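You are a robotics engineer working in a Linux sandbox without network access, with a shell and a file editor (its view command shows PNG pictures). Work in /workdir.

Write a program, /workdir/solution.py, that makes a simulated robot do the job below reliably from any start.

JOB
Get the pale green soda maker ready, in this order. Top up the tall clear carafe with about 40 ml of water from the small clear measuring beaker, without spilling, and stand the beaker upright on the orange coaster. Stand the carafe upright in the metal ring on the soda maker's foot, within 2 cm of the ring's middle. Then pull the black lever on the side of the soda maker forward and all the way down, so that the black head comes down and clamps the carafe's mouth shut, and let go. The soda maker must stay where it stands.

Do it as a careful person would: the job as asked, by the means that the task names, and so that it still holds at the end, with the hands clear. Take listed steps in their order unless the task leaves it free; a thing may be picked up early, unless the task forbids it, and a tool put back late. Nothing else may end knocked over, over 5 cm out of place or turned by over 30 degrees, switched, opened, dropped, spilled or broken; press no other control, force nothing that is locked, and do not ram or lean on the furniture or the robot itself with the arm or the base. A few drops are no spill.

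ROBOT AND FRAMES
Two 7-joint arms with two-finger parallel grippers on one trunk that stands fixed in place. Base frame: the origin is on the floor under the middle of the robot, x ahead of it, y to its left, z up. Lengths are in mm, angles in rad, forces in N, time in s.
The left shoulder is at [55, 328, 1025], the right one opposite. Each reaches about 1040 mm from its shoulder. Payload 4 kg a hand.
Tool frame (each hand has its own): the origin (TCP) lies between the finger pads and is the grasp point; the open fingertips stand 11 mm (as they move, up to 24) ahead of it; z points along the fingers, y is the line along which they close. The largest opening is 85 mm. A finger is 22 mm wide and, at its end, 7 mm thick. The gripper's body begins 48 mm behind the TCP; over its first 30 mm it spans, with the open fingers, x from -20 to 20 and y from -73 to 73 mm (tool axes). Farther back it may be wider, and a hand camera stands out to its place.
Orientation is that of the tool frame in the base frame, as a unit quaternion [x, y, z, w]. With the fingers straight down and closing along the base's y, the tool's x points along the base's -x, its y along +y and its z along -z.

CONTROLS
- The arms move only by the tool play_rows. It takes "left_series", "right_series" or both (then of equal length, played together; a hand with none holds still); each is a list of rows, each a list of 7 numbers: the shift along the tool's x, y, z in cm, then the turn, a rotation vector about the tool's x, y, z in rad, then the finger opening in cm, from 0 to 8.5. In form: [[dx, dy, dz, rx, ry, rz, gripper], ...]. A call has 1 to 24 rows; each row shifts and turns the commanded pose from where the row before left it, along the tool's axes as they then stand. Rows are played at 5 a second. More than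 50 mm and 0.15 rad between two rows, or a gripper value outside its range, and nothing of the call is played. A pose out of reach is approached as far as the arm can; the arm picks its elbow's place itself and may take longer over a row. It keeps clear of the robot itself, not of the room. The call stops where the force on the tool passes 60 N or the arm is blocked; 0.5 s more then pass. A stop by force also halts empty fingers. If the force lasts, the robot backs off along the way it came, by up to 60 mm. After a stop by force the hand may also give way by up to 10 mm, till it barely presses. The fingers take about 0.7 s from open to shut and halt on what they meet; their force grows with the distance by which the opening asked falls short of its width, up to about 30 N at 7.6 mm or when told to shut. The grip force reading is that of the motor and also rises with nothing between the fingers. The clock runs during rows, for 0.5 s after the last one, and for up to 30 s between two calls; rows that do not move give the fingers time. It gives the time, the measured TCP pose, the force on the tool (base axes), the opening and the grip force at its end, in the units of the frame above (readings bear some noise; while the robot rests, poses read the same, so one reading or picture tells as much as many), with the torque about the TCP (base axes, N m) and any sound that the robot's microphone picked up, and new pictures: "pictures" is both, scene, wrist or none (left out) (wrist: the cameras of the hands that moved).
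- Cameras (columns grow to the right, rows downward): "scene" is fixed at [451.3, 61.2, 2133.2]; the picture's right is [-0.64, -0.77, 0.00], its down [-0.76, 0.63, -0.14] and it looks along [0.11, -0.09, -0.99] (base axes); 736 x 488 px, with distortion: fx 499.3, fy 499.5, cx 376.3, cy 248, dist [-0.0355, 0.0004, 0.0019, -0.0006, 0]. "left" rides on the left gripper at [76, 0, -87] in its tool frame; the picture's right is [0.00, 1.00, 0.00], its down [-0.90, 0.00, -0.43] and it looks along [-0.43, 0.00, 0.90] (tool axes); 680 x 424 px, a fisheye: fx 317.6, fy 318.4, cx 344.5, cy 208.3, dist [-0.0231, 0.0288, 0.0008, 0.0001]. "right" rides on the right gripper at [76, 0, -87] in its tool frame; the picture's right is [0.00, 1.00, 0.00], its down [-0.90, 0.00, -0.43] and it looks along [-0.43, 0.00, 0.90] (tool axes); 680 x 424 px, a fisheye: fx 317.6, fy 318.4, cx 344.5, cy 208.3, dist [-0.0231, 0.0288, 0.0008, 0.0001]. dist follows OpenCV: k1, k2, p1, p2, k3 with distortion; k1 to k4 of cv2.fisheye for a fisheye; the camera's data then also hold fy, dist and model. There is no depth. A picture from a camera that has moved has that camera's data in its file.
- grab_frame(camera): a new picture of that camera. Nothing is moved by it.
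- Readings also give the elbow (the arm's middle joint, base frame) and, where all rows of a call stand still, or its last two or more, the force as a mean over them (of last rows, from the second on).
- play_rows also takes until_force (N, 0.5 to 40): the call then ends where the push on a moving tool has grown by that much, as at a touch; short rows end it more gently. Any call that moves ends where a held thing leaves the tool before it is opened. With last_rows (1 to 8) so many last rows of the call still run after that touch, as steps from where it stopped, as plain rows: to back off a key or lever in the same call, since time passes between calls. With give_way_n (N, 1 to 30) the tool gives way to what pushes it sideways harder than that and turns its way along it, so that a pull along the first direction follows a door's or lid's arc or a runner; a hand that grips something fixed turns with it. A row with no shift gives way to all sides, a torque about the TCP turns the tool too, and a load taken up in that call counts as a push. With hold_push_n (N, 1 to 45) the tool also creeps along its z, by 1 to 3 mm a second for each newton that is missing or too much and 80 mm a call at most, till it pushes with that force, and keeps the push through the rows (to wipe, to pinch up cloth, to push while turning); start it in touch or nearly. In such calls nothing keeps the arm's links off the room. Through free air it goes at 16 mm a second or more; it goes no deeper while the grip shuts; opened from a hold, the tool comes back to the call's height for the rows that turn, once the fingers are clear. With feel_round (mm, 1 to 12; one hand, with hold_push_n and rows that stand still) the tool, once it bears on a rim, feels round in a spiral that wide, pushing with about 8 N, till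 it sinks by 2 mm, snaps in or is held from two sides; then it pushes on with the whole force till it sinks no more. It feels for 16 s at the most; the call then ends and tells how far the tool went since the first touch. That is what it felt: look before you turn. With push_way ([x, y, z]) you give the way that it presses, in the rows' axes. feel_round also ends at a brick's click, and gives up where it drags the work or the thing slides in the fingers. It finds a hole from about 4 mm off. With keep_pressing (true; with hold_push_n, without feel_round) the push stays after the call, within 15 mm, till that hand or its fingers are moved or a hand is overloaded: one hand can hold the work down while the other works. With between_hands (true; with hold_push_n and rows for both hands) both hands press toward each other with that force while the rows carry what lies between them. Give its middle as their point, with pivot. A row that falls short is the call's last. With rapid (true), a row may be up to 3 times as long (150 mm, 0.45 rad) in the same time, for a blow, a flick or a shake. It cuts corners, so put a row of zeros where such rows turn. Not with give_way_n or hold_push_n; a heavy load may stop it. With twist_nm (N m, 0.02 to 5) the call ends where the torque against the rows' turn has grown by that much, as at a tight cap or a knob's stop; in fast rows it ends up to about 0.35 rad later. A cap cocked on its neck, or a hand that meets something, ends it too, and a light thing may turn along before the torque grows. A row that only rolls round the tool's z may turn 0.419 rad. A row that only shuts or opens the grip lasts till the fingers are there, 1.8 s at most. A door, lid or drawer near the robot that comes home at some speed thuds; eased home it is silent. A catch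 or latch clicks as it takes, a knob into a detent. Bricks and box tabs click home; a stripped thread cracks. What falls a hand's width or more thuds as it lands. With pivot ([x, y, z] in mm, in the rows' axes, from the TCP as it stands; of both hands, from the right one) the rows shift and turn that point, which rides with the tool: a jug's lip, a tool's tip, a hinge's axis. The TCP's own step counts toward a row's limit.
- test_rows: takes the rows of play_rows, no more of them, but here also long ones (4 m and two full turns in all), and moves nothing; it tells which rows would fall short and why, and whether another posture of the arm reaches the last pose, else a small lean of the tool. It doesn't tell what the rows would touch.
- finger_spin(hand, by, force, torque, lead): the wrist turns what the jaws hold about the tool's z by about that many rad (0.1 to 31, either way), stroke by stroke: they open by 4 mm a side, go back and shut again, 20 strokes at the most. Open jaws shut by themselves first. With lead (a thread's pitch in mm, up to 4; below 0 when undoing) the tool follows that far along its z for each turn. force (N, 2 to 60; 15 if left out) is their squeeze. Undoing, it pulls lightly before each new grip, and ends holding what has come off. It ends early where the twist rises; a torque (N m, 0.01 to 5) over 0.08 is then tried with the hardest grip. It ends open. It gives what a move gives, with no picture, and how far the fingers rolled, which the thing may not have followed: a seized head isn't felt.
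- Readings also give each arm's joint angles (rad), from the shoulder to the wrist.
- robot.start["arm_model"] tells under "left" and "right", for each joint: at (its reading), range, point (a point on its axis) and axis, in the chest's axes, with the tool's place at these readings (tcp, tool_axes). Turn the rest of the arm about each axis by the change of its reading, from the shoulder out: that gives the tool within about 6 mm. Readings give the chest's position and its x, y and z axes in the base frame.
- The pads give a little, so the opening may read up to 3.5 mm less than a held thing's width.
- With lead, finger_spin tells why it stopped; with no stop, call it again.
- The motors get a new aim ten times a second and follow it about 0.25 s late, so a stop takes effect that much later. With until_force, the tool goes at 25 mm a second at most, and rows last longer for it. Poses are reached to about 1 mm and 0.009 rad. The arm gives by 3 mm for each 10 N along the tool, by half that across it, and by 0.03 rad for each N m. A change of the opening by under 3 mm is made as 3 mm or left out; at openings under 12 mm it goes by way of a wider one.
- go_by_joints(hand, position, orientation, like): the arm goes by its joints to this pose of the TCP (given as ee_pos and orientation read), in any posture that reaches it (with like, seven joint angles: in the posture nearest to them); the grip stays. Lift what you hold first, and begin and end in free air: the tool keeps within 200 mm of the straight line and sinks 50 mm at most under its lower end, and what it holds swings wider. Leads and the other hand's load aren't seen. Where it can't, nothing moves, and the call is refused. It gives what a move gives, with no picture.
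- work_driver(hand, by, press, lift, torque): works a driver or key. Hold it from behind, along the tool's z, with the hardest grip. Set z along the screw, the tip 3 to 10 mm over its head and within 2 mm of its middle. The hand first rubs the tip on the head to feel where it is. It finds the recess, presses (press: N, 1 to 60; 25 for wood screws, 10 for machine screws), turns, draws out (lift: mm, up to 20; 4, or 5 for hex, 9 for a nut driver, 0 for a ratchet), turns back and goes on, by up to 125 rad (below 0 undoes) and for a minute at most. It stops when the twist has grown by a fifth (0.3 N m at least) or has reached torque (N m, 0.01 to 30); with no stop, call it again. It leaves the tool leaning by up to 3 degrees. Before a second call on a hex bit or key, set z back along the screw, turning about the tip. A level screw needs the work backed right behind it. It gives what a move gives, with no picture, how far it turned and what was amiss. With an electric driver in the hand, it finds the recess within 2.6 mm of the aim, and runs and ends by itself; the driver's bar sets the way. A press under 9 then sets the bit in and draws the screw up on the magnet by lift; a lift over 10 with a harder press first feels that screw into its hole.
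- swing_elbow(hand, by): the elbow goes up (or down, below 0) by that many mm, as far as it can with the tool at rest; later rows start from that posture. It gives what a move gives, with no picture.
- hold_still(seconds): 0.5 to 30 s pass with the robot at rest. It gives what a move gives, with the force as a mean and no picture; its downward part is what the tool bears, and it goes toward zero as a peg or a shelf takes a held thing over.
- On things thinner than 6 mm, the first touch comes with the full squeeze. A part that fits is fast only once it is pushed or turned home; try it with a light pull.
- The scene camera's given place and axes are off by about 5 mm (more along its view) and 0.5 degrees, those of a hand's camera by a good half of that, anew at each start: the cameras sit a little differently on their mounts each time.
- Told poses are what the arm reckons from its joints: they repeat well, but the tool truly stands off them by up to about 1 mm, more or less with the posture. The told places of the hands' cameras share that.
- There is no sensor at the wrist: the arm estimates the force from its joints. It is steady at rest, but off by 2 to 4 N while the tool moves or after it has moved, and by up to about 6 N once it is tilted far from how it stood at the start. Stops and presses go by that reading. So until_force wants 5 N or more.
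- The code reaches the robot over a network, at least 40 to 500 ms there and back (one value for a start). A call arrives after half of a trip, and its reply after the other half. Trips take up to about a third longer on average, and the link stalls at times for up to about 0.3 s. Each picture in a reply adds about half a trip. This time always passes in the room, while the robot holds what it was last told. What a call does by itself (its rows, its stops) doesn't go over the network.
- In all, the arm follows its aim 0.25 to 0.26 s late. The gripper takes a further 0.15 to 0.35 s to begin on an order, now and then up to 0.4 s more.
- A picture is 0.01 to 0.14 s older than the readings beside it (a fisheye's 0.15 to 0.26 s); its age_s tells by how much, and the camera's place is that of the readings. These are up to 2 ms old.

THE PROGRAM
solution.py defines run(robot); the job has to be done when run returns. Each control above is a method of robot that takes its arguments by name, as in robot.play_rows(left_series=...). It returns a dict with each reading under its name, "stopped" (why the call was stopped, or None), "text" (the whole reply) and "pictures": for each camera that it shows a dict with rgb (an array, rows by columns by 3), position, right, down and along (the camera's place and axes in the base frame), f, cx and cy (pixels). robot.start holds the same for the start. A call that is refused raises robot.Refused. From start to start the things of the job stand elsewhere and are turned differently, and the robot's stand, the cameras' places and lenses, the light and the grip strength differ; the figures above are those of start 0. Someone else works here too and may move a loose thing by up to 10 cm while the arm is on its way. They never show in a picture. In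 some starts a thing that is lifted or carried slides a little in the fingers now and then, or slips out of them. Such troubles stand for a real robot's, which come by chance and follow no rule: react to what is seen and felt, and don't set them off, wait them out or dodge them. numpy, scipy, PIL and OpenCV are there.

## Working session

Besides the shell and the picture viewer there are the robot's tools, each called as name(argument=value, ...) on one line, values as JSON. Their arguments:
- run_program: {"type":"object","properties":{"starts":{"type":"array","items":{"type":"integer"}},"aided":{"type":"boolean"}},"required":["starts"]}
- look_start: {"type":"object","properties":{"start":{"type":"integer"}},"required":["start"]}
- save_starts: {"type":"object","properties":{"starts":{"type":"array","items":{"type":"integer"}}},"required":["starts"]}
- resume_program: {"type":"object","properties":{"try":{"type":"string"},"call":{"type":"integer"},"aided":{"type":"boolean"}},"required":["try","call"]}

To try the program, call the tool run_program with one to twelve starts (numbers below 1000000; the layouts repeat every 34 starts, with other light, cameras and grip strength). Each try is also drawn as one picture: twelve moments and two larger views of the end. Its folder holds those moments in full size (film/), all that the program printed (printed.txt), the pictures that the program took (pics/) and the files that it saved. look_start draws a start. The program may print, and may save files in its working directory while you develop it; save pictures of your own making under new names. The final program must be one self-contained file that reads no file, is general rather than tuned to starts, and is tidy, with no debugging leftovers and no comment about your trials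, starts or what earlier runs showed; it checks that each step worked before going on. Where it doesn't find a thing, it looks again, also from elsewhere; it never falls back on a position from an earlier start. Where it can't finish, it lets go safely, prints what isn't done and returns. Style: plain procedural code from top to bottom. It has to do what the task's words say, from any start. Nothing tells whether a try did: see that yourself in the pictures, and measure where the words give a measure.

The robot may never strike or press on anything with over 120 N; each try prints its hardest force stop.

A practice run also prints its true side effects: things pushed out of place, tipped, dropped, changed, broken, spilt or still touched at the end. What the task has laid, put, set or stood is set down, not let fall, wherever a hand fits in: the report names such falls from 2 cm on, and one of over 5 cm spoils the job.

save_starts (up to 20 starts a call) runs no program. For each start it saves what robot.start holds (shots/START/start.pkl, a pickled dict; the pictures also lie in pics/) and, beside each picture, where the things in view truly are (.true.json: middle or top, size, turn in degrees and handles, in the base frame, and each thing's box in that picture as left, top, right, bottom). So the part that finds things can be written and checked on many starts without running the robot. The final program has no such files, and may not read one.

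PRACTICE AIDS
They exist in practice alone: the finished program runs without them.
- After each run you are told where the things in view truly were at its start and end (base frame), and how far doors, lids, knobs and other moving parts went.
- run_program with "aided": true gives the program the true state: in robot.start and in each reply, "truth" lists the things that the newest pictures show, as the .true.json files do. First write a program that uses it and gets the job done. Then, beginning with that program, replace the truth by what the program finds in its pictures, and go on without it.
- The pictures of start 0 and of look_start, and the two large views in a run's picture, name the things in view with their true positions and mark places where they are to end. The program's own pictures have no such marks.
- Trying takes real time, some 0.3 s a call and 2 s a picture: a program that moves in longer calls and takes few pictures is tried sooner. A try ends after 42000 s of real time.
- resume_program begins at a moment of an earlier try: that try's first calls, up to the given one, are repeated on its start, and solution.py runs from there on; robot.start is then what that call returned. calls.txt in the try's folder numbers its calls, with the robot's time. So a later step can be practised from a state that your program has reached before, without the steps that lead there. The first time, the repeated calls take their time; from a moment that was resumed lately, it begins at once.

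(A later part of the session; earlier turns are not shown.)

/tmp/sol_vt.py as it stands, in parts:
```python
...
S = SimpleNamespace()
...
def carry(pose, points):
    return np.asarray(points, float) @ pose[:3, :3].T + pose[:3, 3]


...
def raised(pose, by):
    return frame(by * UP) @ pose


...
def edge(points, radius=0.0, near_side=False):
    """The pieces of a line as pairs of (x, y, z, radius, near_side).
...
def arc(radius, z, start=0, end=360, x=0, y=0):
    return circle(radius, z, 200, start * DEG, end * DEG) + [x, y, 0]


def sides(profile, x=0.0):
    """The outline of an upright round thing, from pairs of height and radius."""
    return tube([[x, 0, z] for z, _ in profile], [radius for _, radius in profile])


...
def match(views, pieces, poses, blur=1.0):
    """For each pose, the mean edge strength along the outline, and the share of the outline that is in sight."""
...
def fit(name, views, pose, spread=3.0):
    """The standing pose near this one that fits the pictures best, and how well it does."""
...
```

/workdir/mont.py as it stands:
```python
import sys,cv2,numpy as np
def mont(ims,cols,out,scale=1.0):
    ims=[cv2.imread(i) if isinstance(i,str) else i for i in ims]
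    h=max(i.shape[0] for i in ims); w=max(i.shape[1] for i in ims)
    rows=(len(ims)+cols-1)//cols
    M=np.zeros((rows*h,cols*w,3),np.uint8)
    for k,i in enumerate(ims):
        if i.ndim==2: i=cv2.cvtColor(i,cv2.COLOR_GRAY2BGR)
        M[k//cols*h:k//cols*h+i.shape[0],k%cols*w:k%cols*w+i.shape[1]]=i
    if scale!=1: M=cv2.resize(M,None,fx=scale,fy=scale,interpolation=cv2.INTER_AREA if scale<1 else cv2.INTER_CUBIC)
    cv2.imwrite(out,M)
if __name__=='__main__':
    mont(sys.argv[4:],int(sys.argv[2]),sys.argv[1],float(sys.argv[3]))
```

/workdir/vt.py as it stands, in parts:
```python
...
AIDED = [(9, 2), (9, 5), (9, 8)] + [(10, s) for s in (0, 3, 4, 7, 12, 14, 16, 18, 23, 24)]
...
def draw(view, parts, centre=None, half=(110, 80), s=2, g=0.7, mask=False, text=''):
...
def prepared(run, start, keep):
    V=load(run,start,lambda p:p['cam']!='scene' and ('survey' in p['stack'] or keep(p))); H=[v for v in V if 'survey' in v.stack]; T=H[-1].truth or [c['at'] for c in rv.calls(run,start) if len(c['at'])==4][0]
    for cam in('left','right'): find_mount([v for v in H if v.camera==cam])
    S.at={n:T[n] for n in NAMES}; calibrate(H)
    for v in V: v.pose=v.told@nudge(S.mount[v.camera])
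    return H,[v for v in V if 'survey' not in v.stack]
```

```bash
cd /workdir && cat src/p3_steps.py && cat src/stub.py && cat src/rec.py
```

```text
# ---------------------------------------------------------------- taking and setting down

PARKED = looking(np.array([330.0, -270, 1330]), [640, 20, 950])


def clear_ways(hand, ways, body, without=()):
    """The numbers of those ways, lists of tool poses, that are clear and in reach.

    The roomiest come first, and of about equally roomy ones the earliest.
    """
    rooms = [room([way[0]] + [pose for a, b in zip(way, way[1:]) for pose in steps(a, b, 25, 0.25)], body, without)
             for way in ways]
    for number in np.argsort(np.linspace(0, 100, len(ways)) ** 0.5 - np.minimum(rooms, 20)):
        if rooms[number] > 5 and reaches(hand, ways[number]):
            yield number


def best_way(hand, ways, body, without=()):
    for number in clear_ways(hand, ways, body, without):
        return ways[number]
    raise Trouble('there is no room for the hand')


def watch(target, heights, avoid):
    """Takes the right camera to where it looks down at a point and keeps clear of the left hand."""
    eyes = [target + heading(azimuth * DEG) * reach + UP * height for height in heights
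            for azimuth in (-130, -145, -115, -160, -100) for reach in (210, 250)]
    poses = [looking(eye, target) for eye in eyes]
    body = hand_points(85)
    taken = spatial.cKDTree(np.concatenate([carry(pose, body) for pose in avoid]))
    ways = [[pose] for pose in poses if taken.query(carry(pose, body))[0].min() > 45]
    travel('right', best_way('right', ways, body)[0])


def way_to_take(name, grips, serves):
    """The way in to the best of these grips that serves for what is to follow, or None."""
    ways = [[stood_off(S.at[name] @ grip), S.at[name] @ grip, raised(S.at[name] @ grip, 40)] for grip in grips]
    for number in clear_ways('left', ways, hand_points(OPENING[name]), [name]):
        if serves(np.linalg.inv(grips[number])):
            return ways[number]
    return None


def take(name, grips, serves):
    """Looks at a thing from close by, grips it and lifts it a little."""
    for _ in range(6):
        way = way_to_take(name, grips, serves)
        if way is None:
            raise Trouble(f'there is no room to take the {name}')
        grip = np.linalg.inv(S.at[name]) @ way[1]
        set_fingers('left', OPENING[name])
        travel('left', way[0])
        if find_again(name, 'left') > 8:
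            continue
        slide('left', raised(stood_off(S.at[name] @ grip), -8))
        if slide('left', S.at[name] @ grip, 6, until_force=10) and 45 < set_fingers('left', 0) < 60:
            S.held, S.in_hand = name, np.linalg.inv(grip)
            slide('left', raised(S.aim['left'], 25), 7)
            check_grip()
            return
        set_fingers('left', OPENING[name])
        slide('left', stood_off(S.aim['left']))
    raise Trouble(f'the {name} could not be gripped')


def lift():
    """Lifts what is held straight up, as far above the carafe as the arm reaches."""
    body = laden(S.held, S.in_hand)
    for height in (CARAFE_TOP + 20, 170, 130, 90, 60):
        pose = raised(S.aim['left'], COUNTER + height - held_pose()[2, 3])
        if reaches('left', [S.aim['left'], pose]) and room([pose], body) > 5:
            slide('left', pose, 14)
            return


def ways_to_put(in_hand, place, azimuths, lead, height):
    """For each azimuth of the hand, the way that brings a thing from ahead and above to stand on a place."""
    upright = np.linalg.inv(in_hand)
    ways = []
    for azimuth in azimuths:
        down = standing(*place[:2], azimuth * DEG - azimuth_of(upright[:3, 0] + upright[:3, 2]), place[2]) @ upright
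        ways.append([frame(-heading(azimuth * DEG) * lead) @ raised(down, height), raised(down, 26), down])
    return ways


def let_go(ground):
    """Opens the fingers round what stands, and draws the hand back."""
    name, pose, S.held = S.held, held_pose(), None
    S.at[name] = standing(*pose[:2, 3], azimuth_of(pose[:3, 0]), ground)
    set_fingers('left', OPENING[name])
    slide('left', stood_off(S.aim['left']), 12)


def lower(down):
    """Lowers what is held till it bears; tells by how much it then stands too high."""
    slide('left', raised(down, 12), 6)
    if slide('left', raised(down, -14), 3, until_force=7):
        raise Trouble(f'the {S.held} met nothing to stand on')
    return tool('left')[2, 3] - down[2, 3]


def put_aside(yaws, helps):
    """Stands what is held on a roomy part of the counter, where it helps with what is to follow."""
    name, before = S.held, S.at[S.held]
    places = S.counter_places
    merit = np.minimum(distance(places + 30 * UP), 105) - 0.15 * np.linalg.norm(places - before[:3, 3], axis=1)
    stands = [standing(*place[:2], yaw) for place in places[np.argsort(-merit)[:40]] for yaw in yaws]
    ways = [[stood_off(down), down] for down in stands @ np.linalg.inv(S.in_hand)]
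    for number in clear_ways('left', ways, np.r_[laden(name, S.in_hand), hand_points(OPENING[name])]):
        S.held, S.at[name] = None, stands[number]
        good = helps()
        S.held, S.at[name] = name, before
        if good:
            travel('left', ways[number][0])
            slide('left', raised(ways[number][1], 25))
            check_grip()
            lower(stands[number] @ np.linalg.inv(S.in_hand))
            return let_go(COUNTER)
    raise Trouble(f'there is no room to set the {name} down')


# ---------------------------------------------------------------- the job

def beaker_grips(pitches):
    """Grips across the beaker's top, the squarest first; only steep fingers fit in close to spout and handle."""
    return [pointing([0, 0, BEAKER_TOP - 21], (side + offset) * DEG, pitch * DEG)
            for offset in (0, 14, -14, 28, -28, 40, -40, 52, -52) for pitch in pitches for side in (180, 0)
            if abs(offset) < 30 or abs(pitch - 90) < 15]


def carafe_grips():
    return [pointing([0, 0, NECK], azimuth * DEG - azimuth_of(S.at['carafe'][:3, 0]), 8 * DEG)
            for azimuth in (-20, -35, -5, -50, -65, 10, -80, -95)]


def pouring(in_hand, style, tilt, above=0.0):
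    """The tool pose that holds the tilted beaker with its spout just over the carafe's mouth.

    The style is the azimuth of the stream and the least height of the spout over the mouth.
    """
    azimuth, least = style
    height = CARAFE_TOP + max(least, (21 * np.cos(tilt) - 1) / np.sin(tilt)) + above
    lip = S.at['carafe'][:3, 3] + height * UP - 8 * heading(azimuth)
    beaker = frame(lip, turn(azimuth * UP) @ turn([0, tilt, 0])) @ frame([-SPOUT, 0, -BEAKER_TOP])
    return beaker @ np.linalg.inv(in_hand)


def way_to_pour(in_hand, style):
    return [pouring(in_hand, style, READY_TILT, 40)] + [pouring(in_hand, style, tilt * DEG) for tilt in (30, 45, 60, 80)]


def pouring_style(in_hand):
    """The best style of pouring with this grip, or None."""
    toward_arm = azimuth_of(forward('left', joints('left'))[1][1] - S.at['carafe'][:3, 3])
    beaker = solid_points('beaker')
    body = np.r_[hand_points(54), carry(in_hand, beaker[beaker[:, 0] < -10])]
    for least in (13, 22):
        styles = [(toward_arm + offset * DEG, least) for offset in (0, -15, 15, -30, 30, -45, 45, -60, -75)]
        for number in clear_ways('left', [way_to_pour(in_hand, style) for style in styles], body, ['beaker']):
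            return styles[number]
    return None


def take_beaker(grips, serves):
    """Takes the beaker in a grip that serves, setting it or the carafe aside first where there is no such grip."""
    def possible(count=6):
        return way_to_take('beaker', grips[:count], serves) is not None

    if not S.held and not possible(len(grips)):
        any_grip = beaker_grips([90, 70, 110, 50])
        if serves(np.linalg.inv(grips[0])) and way_to_take('beaker', any_grip, np.any) is not None:
            take('beaker', any_grip, np.any)
        else:
            take('carafe', carafe_grips(), np.any)
    if S.held == 'beaker':
        put_aside(np.array([180, 0, 155, -25]) * DEG, possible)
    if S.held == 'carafe':
        put_aside(azimuth_of(held_pose()[:3, 0]) + np.array([0, 0.4, -0.4]), possible)
    take('beaker', grips, serves)


def way_to_coaster(in_hand):
    place = S.at['coaster'][:3, 3] + COASTER_TOP * UP
    ways = ways_to_put(in_hand, place, (0, -8, 8, -16, 16, -25, 25, -40), 55, 75)
    for number in clear_ways('left', ways, np.r_[laden('beaker', in_hand), hand_points(OPENING['beaker'])], ['coaster', 'beaker']):
        return ways[number]
    return None


def top_up():
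    take_beaker(beaker_grips([90, 78, 102]), lambda in_hand: pouring_style(in_hand) is not None)
    lift()
    style = pouring_style(S.in_hand)
    way = [pouring(S.in_hand, style, tilt * DEG) for tilt in (25, 55, 82)]
    watch(S.at['carafe'][:3, 3] + 105 * UP, (170, 200, 230), way + [tool('left')])
    find_again('carafe', 'right')
    travel('left', pouring(S.in_hand, style, READY_TILT, 40))
    check_grip()
    find_again('carafe', 'right')
    slide('left', pouring(S.in_hand, style, 30 * DEG), 8)
    look('right')
    TEST_TILT, TEST_HOLD = test_pour()
    tilts = np.r_[np.linspace(30, TEST_TILT, 9)[1:], [TEST_TILT] * TEST_HOLD, np.linspace(TEST_TILT, 30, 8)[1:]]
    play('left', [pouring(S.in_hand, style, tilt * DEG) for tilt in tilts])
    slide('left', pouring(S.in_hand, style, READY_TILT, 40), 10)
    look('right')
    S.robot.hold_still(seconds=5)
    look('right')
    check_grip()
    travel('right', PARKED)


def beaker_to_coaster():
    take_beaker(beaker_grips([52, 40, 64, 28]), lambda in_hand: way_to_coaster(in_hand) is not None)
    travel('left', way_to_coaster(S.in_hand)[0])
    check_grip()
    find_again('coaster', 'left')
    way = way_to_coaster(S.in_hand)
    slide('left', way[1], 10)
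    lower(way[2])
    let_go(COUNTER + COASTER_TOP)
    find_again('beaker', 'left')


def way_to_ring(in_hand):
    ways = ways_to_put(in_hand, carry(S.at['maker'], [0, 0, FOOT_TOP]), (-15, -25, -5, -35, 5), 125, 32)
    for number in clear_ways('left', ways, hand_points(85), ['carafe']):
        return ways[number]
    return None


def carafe_to_ring():
    take('carafe', carafe_grips(), lambda in_hand: way_to_ring(in_hand) is not None)
    slide('left', raised(S.aim['left'], 20), 8)
    way = way_to_ring(S.in_hand)
    travel('left', way[0])
    watch(carry(S.at['maker'], [0, 0, 110]), (170, 200, 140), way)
    find_again('maker', 'right')
    check_grip()
    way = way_to_ring(S.in_hand)
    slide('left', way[1], 10)
    look('right')
    check_grip()
    way = way_to_ring(S.in_hand)
    lower(way[2])
    let_go(COUNTER + FOOT_TOP)
    find_again('carafe', 'left', 'right')


def on_lever(angle):
    """The tool pose that pinches the lever when it has been pulled by this angle.

    The hand turns with the lever as far as the wrist allows, so that the pads do not drag on it.
    """
    pinched = LEVER_PIVOT + turn([0, -angle, 0]) @ [0, 0, 76]
    return S.at['maker'] @ drawn_back(pointing(pinched, 0, max(20 * DEG - angle, -25 * DEG)), 4)


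def clamp():
    travel('left', looking(carry(S.at['maker'], [-190, 130, 380]), carry(S.at['maker'], [0, 0, 220])))
    set_fingers('right', 36)
    travel('right', drawn_back(on_lever(0), 70))
    find_again('maker', 'left', 'right')
    slide('right', on_lever(0), 6, until_force=10)
    set_fingers('right', 0)
    for end in range(10, 81, 10):
        play('right', [on_lever(angle * DEG) for angle in np.linspace(end - 10, end, 5)[1:]])
        look('left')
    play('right', [on_lever(angle * DEG) for angle in np.arange(81, 105, 1.0)], until_force=13)
    look('left')
    set_fingers('right', 26)
    slide('right', drawn_back(S.aim['right'], 80), 10)
    look('right')
    look('left')


def run(robot):
    S.robot, S.now, S.held, S.at = robot, dict(robot.start), None, {}
    S.aim = {hand: tool(hand) for hand in ('left', 'right')}
    S.opening = {'left': 85.0, 'right': 85.0}
    try:
        survey()
        for step in (top_up, beaker_to_coaster, carafe_to_ring, clamp):
            step()
    except (Trouble, robot.Refused) as trouble:
        print('Not done:', trouble)


# ---------------------------------------------------------------- truth stand-ins (dev only)
def test_pour():
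    k = int(abs(S.robot.start['pictures']['scene']['position'][0]) * 10)
    out = 62 + 3 * (k % 4), 5
    log('POUR', *out)
    return out
NAMES = {'beaker': 'small measuring beaker', 'carafe': 'soda carafe', 'coaster': 'cork coaster', 'maker': 'soda maker stand'}
TRUTH = {}

def true_pose(name):
    t = TRUTH[NAMES[name]]
    if name == 'maker':
        return standing(*t['top'][:2], (t['yaw'] + 90) * DEG)
    yaw = t['yaw'] * DEG * (name == 'beaker')
    c = np.array(t['centre']) + 19.5 * heading(yaw) * (name == 'beaker')
    return standing(c[0], c[1], yaw, t['foot_top_z'][0])

def look(camera):
    reply = S.robot.grab_frame(camera=camera)
    TRUTH.update({t['name']: t for t in reply['truth']})
    return reply['pictures'][camera]

SURVEY = {'left': [((330, 330, 1330), (640, 80, 950)), ((380, 130, 1330), (660, 70, 950)), ((520, 190, 1340), (640, 130, 910))],
          'right': [((330, -270, 1330), (640, 20, 950)), ((400, -70, 1300), (660, 30, 980)), ((520, -90, 1340), (640, -20, 910))]}

def fake_map():
    S.map_corner, S.map_cell = np.array([-150.0, -750, 915]), 10.0
    x, y, z = np.meshgrid(*[S.map_corner[i] + 10 * np.arange(n) for i, n in enumerate((130, 150, 75))], indexing='ij')
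    x, y = x - S.at['maker'][0, 3], y - S.at['maker'][1, 3]
    cyl = lambda a, b, r, top: (np.hypot(x - a, y - b) < r) & (z < top)
    full = cyl(-185, -110, 50, 1040) | cyl(-185, -45, 20, 1030) | cyl(-140, 380, 88, 965) | cyl(55, -310, 85, 1295) | cyl(-175, -310, 75, 950)
    full |= (x > -52) & (y > 277) & (z < 1197) | (x > -88) & (abs(y - 380) < 35) & (abs(z - 1035) < 35) | (y < -455) & (x > -400) | (x > 25) & (z > 1420) | (x > 320)
    x, y = x + S.at['maker'][0, 3], y + S.at['maker'][1, 3]
    full |= (x < -15) & (abs(y) < 50) | (x < 45) & (abs(y) < 120) & (z > 1420)
    S.counter_places = np.array([[a, b, COUNTER] for a in np.arange(S.at['maker'][0, 3] - 225, 760, 20) for b in range(-150, 300, 20)])
    S.map = ndimage.distance_transform_edt(~full) * 10 - 3

def survey():
    TRUTH.update({t['name']: t for t in S.robot.start['truth']})
    for hand, side in (('right', -1), ('left', 1)):
        hop(hand, posture(hand, pointing([380, 320 * side, 1200], 0, 60 * DEG)))
    for hand, side in (('right', -1), ('left', 1)):
        for eye, target in SURVEY[hand]:
            hop(hand, posture(hand, looking(np.array(eye, float), target)))
            look(hand)
        if hand == 'right':
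            hop(hand, posture(hand, looking(np.array(SURVEY[hand][0][0], float), SURVEY[hand][0][1])))
    look('scene')
    S.at = {name: true_pose(name) for name in NAMES}
    fake_map()

def find_again(name, *cameras):
    for camera in cameras:
        look(camera)
    before, S.at[name] = S.at[name], true_pose(name)
    moved = np.linalg.norm(before[:2, 3] - S.at[name][:2, 3])
    log('find', name, 'moved %.1f' % moved)
    return moved

def check_grip():
    look('left')
    t = TRUTH[NAMES[S.held]]
    if lean_of(held_pose()) < 5 * DEG:
        log('grip', S.held, 'off', np.round(true_pose(S.held)[:3, 3] - held_pose()[:3, 3], 1), 'tilt', t['tilt'])


# ---------------------------------------------------------------- recorder (dev only)
import pickle, time, traceback, sys
LOGFILE = open('log.txt', 'w', buffering=1)
def log(*a): print(*a, file=LOGFILE)

class Recorder:
    def __init__(self, robot):
        self.robot, self.start, self.Refused, self.count, self.calls = robot, robot.start, robot.Refused, 0, []
        self.keep('start', {}, robot.start)
    def keep(self, method, args, reply):
        stack = [f.name for f in traceback.extract_stack()[:-2] if f.name not in ('<module>', '<lambda>', 'run', 'job')]
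        stack = [n for n in stack if n in globals()]
        pics = {c: {k: v for k, v in p.items() if k != 'rgb'} for c, p in (reply.get('pictures') or {}).items()}
        self.calls.append(dict(n=self.count, method=method, args=args, stack=stack, pics=pics, held=getattr(S, 'held', None),
                               in_hand=getattr(S, 'in_hand', None), at=dict(getattr(S, 'at', {})), reply={k: v for k, v in reply.items() if k != 'pictures'}))
        hand = args.get('hand') or ('left' if 'left_series' in args else 'right' if 'right_series' in args else None)
        line = '%d t%.1f %s %s' % (self.count, reply.get('time', -1), '>'.join(stack), args.get('camera', ''))
        if hand:
            line += ' %s %s q%s F%s gap %s' % (hand[0], reply[hand + '_ee_pos'], np.round(reply[hand + '_joint angles'], 1).tolist(), reply[hand + '_ft_force'], reply[hand + '_finger_gap'])
        log(line)
        if reply.get('stopped'): log('   STOP', reply['stopped'][:110])
        if method != 'start':
            for text in reply['text'].split('\n'):
                if text and not text.startswith(('time:', 'left_', 'right_', 'chest ', 'truth', 'taken', 'left joints', 'right joints', 'stopped in')): log('   >>', text[:200])
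        self.count += 1
    def __getattr__(self, method):
        def call(**args):
            reply = getattr(self.robot, method)(**args)
            self.keep(method, args, reply)
            return reply
        return call

job = run
def run(robot):
    recorder = Recorder(robot)
    try:
        job(recorder)
    except Exception:
        log(traceback.format_exc()); print(traceback.format_exc()[-600:])
    finally:
        pickle.dump(recorder.calls, open('calls.pkl', 'wb'))
```

```bash
cd /workdir && cat vt.py && cat replay.py && cat rv.py && cat t_map.py && cat t_level3.py && cat fake.py && ls runs
```

```text
"""Helpers for offline vision tests."""
import rv, numpy as np, cv2, time, glob, sys
from mont import mont
from types import SimpleNamespace
_text = ''.join(open('/workdir/src/' + f).read() for f in ('p1_motion.py', 'p2_vision.py', 'p3_steps.py'))
open('/tmp/sol_vt.py', 'w').write(_text)
exec(compile(_text, '/tmp/sol_vt.py', 'exec'))
S.L = 20
log = lambda *a: None
NAMES = {'beaker': 'small measuring beaker', 'carafe': 'soda carafe', 'coaster': 'cork coaster', 'maker': 'soda maker stand'}
AIDED = [(9, 2), (9, 5), (9, 8)] + [(10, s) for s in (0, 3, 4, 7, 12, 14, 16, 18, 23, 24)]
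def true_pose(T, name):
    t = T[NAMES[name]]
    if name == 'maker': return standing(*t['top'][:2], (t['yaw'] + 90) * DEG)
    yaw = t['yaw'] * DEG * (name == 'beaker'); c = np.array(t['centre']) + 19.5 * heading(yaw) * (name == 'beaker')
    return standing(c[0], c[1], yaw, t['foot_top_z'][0])
def load(run, start, keep=lambda p: True):
    C = rv.calls(run, start); S.robot = SimpleNamespace(start=C[0]['reply']); S.now = {}; T = {}; out = []
    S.mount = {c: np.zeros(6) for c in ('left', 'right', 'scene')}; S.held = None
    P = rv.pictures(run, start)
    for c in C:
        S.now.update(c['reply']); T.update({t['name']: t for t in c['reply'].get('truth') or []})
        for p in P:
            if p['n'] == c['n'] and keep(p):
                v = view_of(p['cam'], rv.rgb(p)); v.n, v.stack, v.call, v.T, v.left = c['n'], c['stack'], c, dict(T), tool('left')
                v.truth = {n: true_pose(T, n) for n in NAMES if NAMES[n] in T}; out.append(v)
    return out
def draw(view, parts, centre=None, half=(110, 80), s=2, g=0.7, mask=False, text=''):
    im = (255 * (view.rgb[..., ::-1] / 255.) ** g).astype(np.uint8)
    if mask: im[~view.clear] = im[~view.clear] // 2 + np.uint8([80, 0, 0])
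    if centre is None: o = np.zeros(2)
    else:
        u = np.rint(project(view, np.array(centre, float))); o = u - half; im = cv2.getRectSubPix(im, (2 * half[0] + 1, 2 * half[1] + 1), tuple(u))
    im = cv2.resize(im, None, fx=s, fy=s, interpolation=cv2.INTER_CUBIC)
    for k, (pieces, pose) in enumerate(parts):
        for u in trace(view, pieces, pose)[0]:
            cv2.circle(im, tuple(np.rint(((u - o + .5) * s - .5) * 8).astype(int).tolist()), 6, [(0, 255, 0), (255, 0, 255), (255, 255, 0)][k % 3], -1, cv2.LINE_AA, 3)
    return rv.label(im, '%s %s' % (view.n, text))
def off(a, b): return np.round([*(a[:2, 3] - b[:2, 3]), (azimuth_of(a[:3, 0]) - azimuth_of(b[:3, 0]) + np.pi) % (2 * np.pi) / DEG - 180], 1).tolist()
def calibrate_true(V, names=NAMES):
    def scene(c):
        out = []
        for v in V:
            v.pose = v.told @ nudge(c[:6] if v.camera == 'left' else c[6:])
            out += [(v, outline(n), v.truth[n]) for n in names]
        return out
    c = settle(scene, [3, 3, 3, .005, .005, .005] * 2); scene(c); S.mount['left'], S.mount['right'] = c[:6], c[6:]
    return c
def rectv(v,pose,ex,ey,o,xr,yr,s=5,edges=False):
    xs=np.arange(xr[0],xr[1],1/s); ys=np.arange(yr[1],yr[0],-1/s)
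    P=carry(pose,np.array(o,float)+xs[None,:,None]*np.array(ex)+ys[:,None,None]*np.array(ey))
    return sample(np.linalg.norm(v.edges,axis=2).astype(np.float32) if edges else v.rgb[...,::-1].copy(),project(v,P))
def grid(im,xr,yr,s=5):
    im=np.ascontiguousarray(im.clip(0,255).astype(np.uint8))
    if im.ndim==2: im=cv2.cvtColor(im,cv2.COLOR_GRAY2BGR)
    for x in range(xr[0],xr[1],10):
        cv2.putText(im,str(x),((x-xr[0])*s-8,im.shape[0]-4),0,0.35,(0,255,255),1)
        for y in range(yr[0],yr[1],10): cv2.circle(im,((x-xr[0])*s,(yr[1]-y)*s),1,(0,255,255),-1)
    for y in range(yr[0],yr[1],10): cv2.putText(im,str(y),(0,(yr[1]-y)*s+4),0,0.35,(0,255,255),1)
    return im
def prepared(run, start, keep):
    V=load(run,start,lambda p:p['cam']!='scene' and ('survey' in p['stack'] or keep(p))); H=[v for v in V if 'survey' in v.stack]; T=H[-1].truth or [c['at'] for c in rv.calls(run,start) if len(c['at'])==4][0]
    for cam in('left','right'): find_mount([v for v in H if v.camera==cam])
    S.at={n:T[n] for n in NAMES}; calibrate(H)
    for v in V: v.pose=v.told@nudge(S.mount[v.camera])
    return H,[v for v in V if 'survey' not in v.stack]
"""Replays a recorded try through the present sources. replay.py RUN START [stub|dev]"""
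import sys, os, traceback, numpy as np, rv
def source(kind):
    text = ''.join(open('/workdir/src/' + f).read() for f in ('p1_motion.py', 'stub.py' if kind == 'stub' else 'p2_vision.py', 'p3_steps.py'))
    name = '/tmp/sol_%s.py' % kind; open(name, 'w').write(text); G = {'log': print}
    exec(compile(text, name, 'exec'), G); return G
class End(BaseException): pass
class Replay:
    class Refused(Exception): pass
    def __init__(s, run, start):
        s.calls, s.pics, s.k = rv.calls(run, start), rv.pictures(run, start), 0
        s.start = s.reply(0)
    def reply(s, k):
        return dict(s.calls[k]['reply'], pictures={p['cam']: rv.rgb(p) for p in s.pics if p['n'] == k})
    def __getattr__(s, method):
        def call(**args):
            s.k += 1
            if s.k >= len(s.calls) or s.calls[s.k]['method'] != method:
                s.next = method, args; raise End()
            return s.reply(s.k)
        return call
if __name__ == '__main__':
    G = source(sys.argv[3] if len(sys.argv) > 3 else 'dev'); r = Replay(int(sys.argv[1]), int(sys.argv[2]))
    if len(sys.argv) > 4: G['log'] = lambda *a: None
    try: G['run'](r)
    except End:
        print('ended at', r.k, [f.name for f in traceback.extract_tb(sys.exc_info()[2])])
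        m, a = r.next
        if 'like' in a: print(m, a['hand'], np.round(a['position']), np.round(a['like'], 2), 'from', G['tool'](a['hand'])[:3, 3], G['joints'](a['hand']))
"""Loads recorded runs."""
import sys, pickle, glob, cv2, numpy as np
from mont import mont
def folder(run, start): return f'/workdir/runs/{run:03d}_start{start}'
def calls(run, start): return pickle.load(open(folder(run, start) + '/calls.pkl', 'rb'))
def pictures(run, start):
    out = []; files = {cam: sorted(glob.glob(folder(run, start) + '/pics/*_%s.png' % cam)) for cam in ('left', 'right', 'scene')}
    for c in calls(run, start):
        for cam, p in c['pics'].items():
            p = dict(p, cam=cam, n=c['n'], stack=c['stack'], call=c, file=files[cam].pop(0))
            out.append(p)
    return out
def rgb(p):
    p['rgb'] = np.ascontiguousarray(cv2.imread(p['file'])[..., ::-1]); return p
def bgr(p, g=1.0):
    im = cv2.imread(p['file'])
    return im if g == 1 else (255 * (im / 255.) ** g).astype(np.uint8)
def label(im, text): cv2.putText(im, text, (5, 15), 0, 0.5, (0, 255, 255), 1); return im
if __name__ == '__main__':
    run, start, cols = map(int, sys.argv[1:4]); P = {p['n']: p for p in pictures(run, start)}
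    mont([label(bgr(P[int(n)]), n + ' ' + '>'.join(P[int(n)]['stack'])) for n in sys.argv[4:]], cols, 'v/a.png')
from vt import *
ims=[]
for run,start in (AIDED[:12] if len(sys.argv)<2 else [tuple(map(int,a.split('_'))) for a in sys.argv[1:]]):
    V=load(run,start,lambda p:'survey' in p['stack'] or p['cam']=='scene' and p['n']==0); H=[v for v in V if v.camera!='scene']; T=V[-1].truth or V[-1].call['at']
    for cam in('left','right'): find_mount([v for v in V if v.camera==cam])
    S.at={n:T[n] for n in NAMES}; calibrate(H); t=time.time(); map_counter(V); bare,seen,counter,full,front=S.dbg
    top=(full[...,:48]*np.arange(1,49)).max(2); im=cv2.applyColorMap(np.uint8(top*5.3),cv2.COLORMAP_TURBO); im[top==0]=0
    im=cv2.resize(im,None,fx=4,fy=4,interpolation=cv2.INTER_NEAREST); sx,sy=T['maker'][:2,3]
    P=lambda x,y:(int((y+755)*.4),int((x+155)*.4))
    for x,y,r in ((-185,-110,45),(-185,-45,20),(-140,380,85),(55,-310,85),(-175,-310,75)): cv2.circle(im,P(sx+x,sy+y),int(r*.4),(255,255,255))
    cv2.rectangle(im,P(sx-52,sy+277),P(sx+300,sy+490),(255,255,255))
    for n in NAMES: cv2.circle(im,P(*T[n][:2,3]),int(SOLIDS[n][0][2]*.4),(0,255,0))
    c=P(sx,sy); im=np.pad(im,((99,99),(99,99),(0,0)))[c[1]+99-170:c[1]+99+120,c[0]+99-210:c[0]+99+230]
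    ims.append(rv.label(np.ascontiguousarray(im[::-1,::-1]),'%d front %d %.1fs'%(start,front-sx,time.time()-t)))
mont(ims,3,'v/a.png')
from vt import *
import pickle
D={}
for run,start in AIDED:
    H,V=prepared(run,start,lambda p:'top_up' in p['stack']); d=D[start]={'S':(H,S.at['beaker']),'C':[]}
    for v in V:
        if v.camera=='left' and 'take_beaker' in v.stack and v.call['held']=='beaker':
            S.held,S.in_hand='beaker',v.call['in_hand']@frame([7.5,0,0]); S.in_hand[1,3]-=carry(S.in_hand,[0,0,49])[1]
            d['h']=([v],v.tool@fit_held([v])[0])
        elif v.camera=='left' and 'take_beaker' in v.stack and v.call['held'] is None and np.linalg.norm(v.tool[:3,3]-v.truth['beaker'][:3,3])<160: d['p']=([v],fit('beaker',[v],v.truth['beaker'])[0])
        elif v.camera=='right': d['C'].append(([v],fit('carafe',[v],v.truth['carafe'])[0]))

def curve(views,pose,line,hs): return match(views,line,pose@np.array([frame(h*UP) for h in hs]))[0]
hs=np.arange(45,100,.1)
def ell(far):
    def f(c):
        a=azimuth_of(carry(np.linalg.inv(c[1]),c[0][0].pose[:3,3])); P=arc(36.3,0); P[:,0]=np.where(P[:,0]<0,P[:,0]*far/36.3,P[:,0]); return edge(carry(standing(0,0,a,0),P))
    return f
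for nm,f in (('near',lambda c:edge(arc(36.3,0),0,True)),('e31',ell(31)),('e33',ell(33)),('e35',ell(35))):
    print(nm)
    for s,d in D.items():
        cs=[curve(*c,f(c),hs) for c in d['C']]
        print('  ',s,' '.join('%.1f(%.0f)'%(hs[c.argmax()],c.max()*100) for c in cs[1:]),end=';')
    print()
"""Kinematic stand-in for the robot: checks planning on saved layouts."""
import sys, pickle, json, time, os, numpy as np, traceback
os.chdir('/tmp')
G = {}
exec(compile(open('/workdir/src/p1_motion.py').read() + open('/workdir/src/stub.py').read() + open('/workdir/src/p3_steps.py').read(), 'sol', 'exec'), G)
open('/tmp/sol','w').write(open('/workdir/src/p1_motion.py').read() + open('/workdir/src/stub.py').read() + open('/workdir/src/p3_steps.py').read())
globals().update(G)
class Fake:
    class Refused(Exception): pass
    def __init__(s, n):
        s.start = pickle.load(open(f'/workdir/shots/{n}/start.pkl', 'rb')); T = {}
        for c in ('scene', 'left', 'right'):
            for t in json.load(open(f'/workdir/shots/{n}/pics/000_{c}.true.json'))['things']: T.setdefault(t['name'], t)
        if 'soda maker stand' not in T:
            p = T['soda maker clamp lever']['pivot']; T['soda maker stand'] = dict(name='soda maker stand', top=[p[0] - 15, p[1] + 50, 926], yaw=-90)
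        s.start['truth'] = list(T.values()); s.q = {h: np.array(s.start[h + '_joint angles']) for h in ('left', 'right')}; s.gap = {'left': 85, 'right': 85}; s.hops = 0; s.notes = []
    def reply(s, stopped=None):
        r = dict(stopped=stopped, text='', truth=[], pictures={'left': None, 'right': None, 'scene': None}, time=0)
        for h in s.q:
            p = forward(h, s.q[h])[0]
            r.update({h + '_ee_pos': p[:3, 3], h + '_orientation': Rotation.from_matrix(p[:3, :3]).as_quat(), h + '_joint angles': s.q[h], h + '_finger_gap': s.gap[h]})
        return r
    def go_by_joints(s, hand, position, like, orientation):
        s.q[hand] = np.array(like); s.hops += 1; return s.reply()
    def hold_still(s, seconds): return s.reply()
    def grab_frame(s, camera): return s.reply()
    def play_rows(s, left_series=None, right_series=None, until_force=None):
        h = 'left' if left_series else 'right'; p = forward(h, s.q[h])[0]
        for row in left_series or right_series:
            assert np.linalg.norm(row[:3]) <= 5 and np.linalg.norm(row[3:6]) <= 0.15, row
            p = p @ frame(np.array(row[:3]) * 10, turn(row[3:6])); q = posture(h, p, s.q[h])
            if q is None: s.notes.append('SHORT ' + traceback.extract_stack()[-4].name); return s.reply('short')
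            if abs(q - s.q[h]).max() > 0.3: s.notes.append('jump %.2f ' % abs(q - s.q[h]).max() + traceback.extract_stack()[-4].name)
            s.q[h] = q; s.gap[h] = max(row[6] * 10, 50 if h == 'left' else 13)
        return s.reply('touch' if until_force and S.held else None)
def find_again(name, *c): return 0
G['find_again'] = find_again; G['log'] = lambda *a: None
def check_grip():
    g = np.linalg.inv(S.in_hand); S.robot.notes.append('%s az%.0f p%.0f' % (S.held[0], azimuth_of(g[:3, 0] + g[:3, 2]) / DEG, np.arcsin(-g[2, 2].clip(-1,1)) / DEG))
G['check_grip'] = check_grip
def printer(*a): S.robot.notes.append('!!! ' + ' '.join(map(str, a)) + ' @' + '>'.join(f.name for f in traceback.extract_tb(sys.exc_info()[2])))
G['print'] = printer
if __name__ == '__main__':
  for n in (map(int, sys.argv[1:]) if sys.argv[1:] else range(34)):
    TRUTH.clear(); r = Fake(n); t = time.time(); run(r)
    import builtins; builtins.print(n, '%.0fs' % (time.time() - t), r.hops, ' | '.join(dict.fromkeys(r.notes)), flush=True)
003_start1
004_start1
005_start1
006_start1
007_start1
008_start1
009_start2
009_start5
009_start8
010_start0
010_start12
010_start14
010_start16
010_start18
010_start23
010_start24
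010_start3
010_start4
010_start7
011_start24
```

View /workdir/start0/pics/000_scene.png

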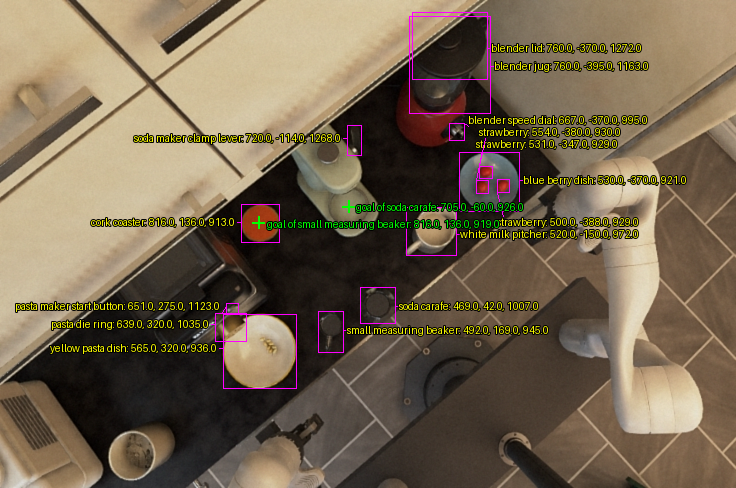

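```bash
cd /workdir && grep clamp runs/010_start0/log.txt | cut -c1-170 | head -50; grep -i -E "lever|head" runs/010_start0/printed.txt | head; ls runs/010_start0
```

```text
100 t229.0 clamp>travel>hop  l [616.0, -12.0, 1256.2] q[0.7, 0.2, 0.1, 1.9, -0.4, -0.5, 0.3] F[-0.6, -0.2, 0.8] gap 85.1
101 t231.8 clamp>travel>hop  l [575.9, 28.8, 1201.3] q[0.4, 0.1, -0.1, 2.1, 0.3, -0.5, -0.2] F[0.4, 1.5, 0.4] gap 85.1
102 t233.7 clamp>set_fingers>play  r [591.9, -194.9, 1102.0] q[-0.3, 0.4, -0.0, 2.1, 1.3, -1.2, -0.6] F[2.2, 3.1, 1.9] gap 36.1
103 t236.8 clamp>travel>hop  r [575.8, -205.9, 1161.8] q[-0.2, 0.1, 0.0, 2.1, 1.5, -0.9, -1.0] F[0.7, 2.2, 0.8] gap 36.1
104 t239.3 clamp>travel>hop  r [575.8, -144.1, 1177.3] q[-0.0, -0.0, -0.2, 2.1, 1.2, -0.4, -0.9] F[1.3, 1.2, 0.2] gap 36.1
105 t242.8 clamp>travel>hop  r [609.7, -136.2, 1255.5] q[0.2, -0.0, -0.1, 1.8, 0.3, 0.1, -0.1] F[2.2, 1.3, 0.9] gap 36.1
106 t246.1 clamp>travel>hop  r [644.4, -118.1, 1297.5] q[0.5, 0.1, -0.0, 1.6, 1.0, 0.4, -0.9] F[2.7, 2.9, 0.0] gap 36.1
107 t247.8 clamp>travel>hop  r [650.4, -115.0, 1333.1] q[0.6, 0.1, -0.1, 1.4, 1.0, 0.7, -1.1] F[1.6, 3.0, 1.9] gap 36.1
108 t-1.0 clamp>find_again>look left
109 t-1.0 clamp>find_again>look right
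110 t251.9 clamp>slide>play  r [715.8, -116.1, 1309.9] q[0.6, 0.3, 0.1, 1.4, 1.0, 0.6, -1.1] F[1.3, 3.4, 1.9] gap 36.1
111 t253.6 clamp>set_fingers>play  r [715.7, -116.1, 1309.8] q[0.6, 0.3, 0.1, 1.4, 1.0, 0.6, -1.1] F[1.9, 3.5, 1.7] gap 13.6
112 t255.1 clamp>play  r [703.3, -116.2, 1308.0] q[0.7, 0.2, 0.2, 1.6, 1.6, 0.5, -1.7] F[5.0, 3.7, 0.9] gap 13.6
113 t-1.0 clamp>look left
114 t256.9 clamp>play  r [690.3, -116.0, 1303.9] q[0.8, 0.2, 0.2, 1.8, 2.1, 0.7, -2.3] F[6.1, 3.0, 3.2] gap 13.6
115 t-1.0 clamp>look left
116 t258.8 clamp>play  r [678.2, -116.0, 1297.8] q[0.7, 0.3, 0.2, 1.9, 2.4, 0.9, -2.6] F[5.0, 2.8, 2.0] gap 13.6
117 t-1.0 clamp>look left
118 t260.6 clamp>play  r [667.2, -116.2, 1289.5] q[0.7, 0.4, 0.2, 2.0, 2.6, 1.2, -2.8] F[4.6, 2.4, 5.6] gap 13.6
119 t-1.0 clamp>look left
120 t262.4 clamp>play  r [659.1, -116.2, 1281.4] q[0.7, 0.5, 0.2, 2.0, 2.6, 1.4, -2.9] F[8.8, 4.7, 8.4] gap 13.6
121 t-1.0 clamp>look left
122 t264.2 clamp>play  r [651.3, -116.3, 1271.5] q[0.8, 0.5, 0.2, 2.0, 2.6, 1.5, -2.9] F[8.8, 5.1, 8.2] gap 13.6
123 t-1.0 clamp>look left
124 t266.1 clamp>play  r [645.4, -116.2, 1260.3] q[0.8, 0.5, 0.2, 2.1, 2.6, 1.5, -2.9] F[6.9, 3.5, 10.6] gap 13.6
125 t-1.0 clamp>look left
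126 t267.9 clamp>play  r [641.3, -116.3, 1247.5] q[0.8, 0.5, 0.2, 2.1, 2.6, 1.5, -2.9] F[4.9, 3.3, 10.7] gap 13.6
127 t-1.0 clamp>look left
128 t271.8 clamp>play  r [640.1, -116.3, 1239.7] q[0.8, 0.6, 0.2, 2.1, 2.6, 1.6, -3.0] F[4.1, 4.4, 5.2] gap 13.6
129 t-1.0 clamp>look left
130 t273.7 clamp>set_fingers>play  r [639.4, -115.6, 1239.3] q[0.8, 0.5, 0.2, 2.1, 2.6, 1.5, -2.9] F[3.7, 3.8, 3.7] gap 26.0
131 t276.2 clamp>slide>play  r [566.2, -115.6, 1206.1] q[0.8, 0.6, 0.1, 2.3, 2.4, 1.8, -3.0] F[3.7, 3.7, 2.1] gap 26.0
132 t-1.0 clamp>look right
133 t-1.0 clamp>look left
calls.pkl
calls.txt
film
film.png
log.txt
pics
printed.txt
solution.py
```

```bash
cd /workdir && python rv.py 10 0 2 108 119 133 132
```

```text
(no output)
```

View /workdir/v/a.png

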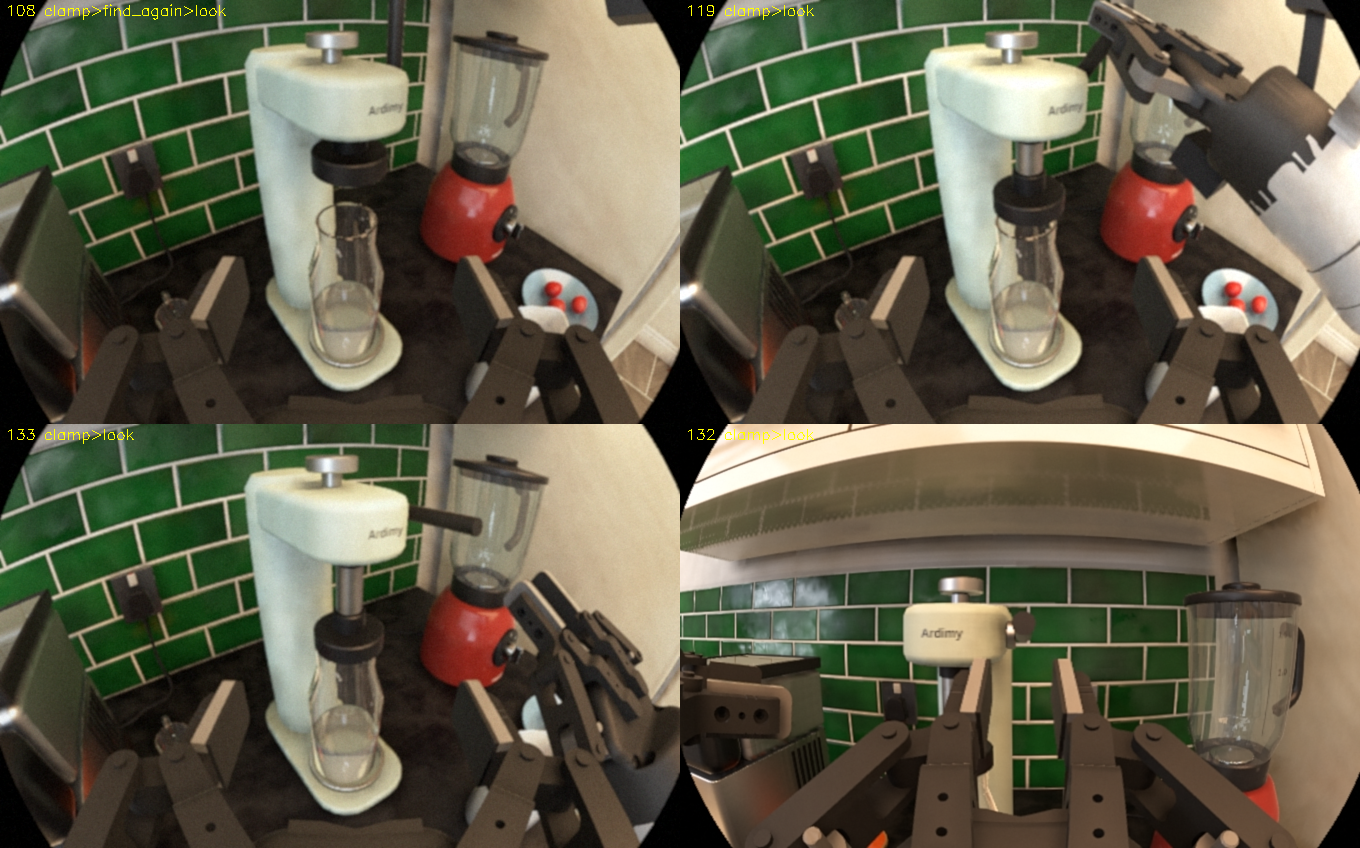

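```bash
cd /workdir && export OMP_NUM_THREADS=1 OPENBLAS_NUM_THREADS=1 && cat > t_head.py <<'E'
from vt import *
import pickle
HEAD = np.r_[sides([(258, 31), (280, 31)]), edge(arc(31, 258), 0, True), edge(arc(31, 280), 0, True), sides([(281, 17), (296, 17)]), edge(arc(17, 296), 0, True)]
ims=[]
for run,start in AIDED:
    H,V=prepared(run,start,lambda p:'clamp' in p['stack'] and p['cam']=='left')
    if not V: continue
    out=[]
    for v in V:
        pose=fit('maker',[v],S.at['maker'])[0]
        ts=np.arange(-10,65,.5); sc=match([v],HEAD,np.array([raised(pose,-t) for t in ts]))[0]
        out.append('%.1f(%.0f)'%(ts[sc.argmax()],sc.max()*100))
    print(start,' '.join(out))
    if len(ims)<6: ims.append(draw(v,[(HEAD,raised(pose,-53))],carry(pose,[0,0,240]),(55,55),4))
mont(ims,3,'v/a.png')
E
python t_head.py
```

```text
2 20.0(42) 9.5(38) 20.0(37) 24.5(38) 31.5(35) 35.5(36) 39.5(42) 43.5(42) 45.5(43) 46.0(43) 46.0(40)
5 -0.5(47) 11.0(33) 21.5(35) 25.5(38) 33.0(41) 37.5(39) 42.5(39) 45.5(44) 46.5(40) 46.5(40) 46.5(39)
8 22.0(48) 31.5(34) 17.5(40) 25.5(43) 33.0(40) 37.0(42) 40.5(47) 44.5(42) 46.5(48) 47.5(45) 47.5(45)
0 -1.0(45) 9.5(51) 15.5(49) 24.0(51) 31.0(46) 40.5(50) 40.5(52) 44.5(47) 45.5(51) 46.0(51) 46.0(50)
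3 -1.5(48) 9.0(50) 14.5(46) 23.5(44) 30.5(47) 40.0(56) 44.0(57) 43.5(52) 45.0(51) 45.0(52) 45.5(51)
4 -0.5(43) 10.0(48) 15.5(35) 24.0(39) 31.5(42) 40.0(49) 45.0(47) 44.0(47) 46.0(44) 45.5(44) 45.5(42)
14 -1.5(46) 9.0(60) 15.0(47) 23.5(49) 30.5(51) 40.0(56) 44.0(64) 47.0(56) 45.0(55) 45.0(56) 45.0(56)
16 -0.5(42) 9.5(51) 16.0(41) 24.5(41) 31.5(42) 41.0(49) 45.5(45) 44.5(47) 45.5(45) 46.0(46) 46.0(45)
23 -1.0(49) 9.5(55) 15.0(48) 24.0(49) 31.0(51) 40.0(60) 44.5(63) 44.0(55) 45.5(54) 46.0(55) 46.0(55)
```

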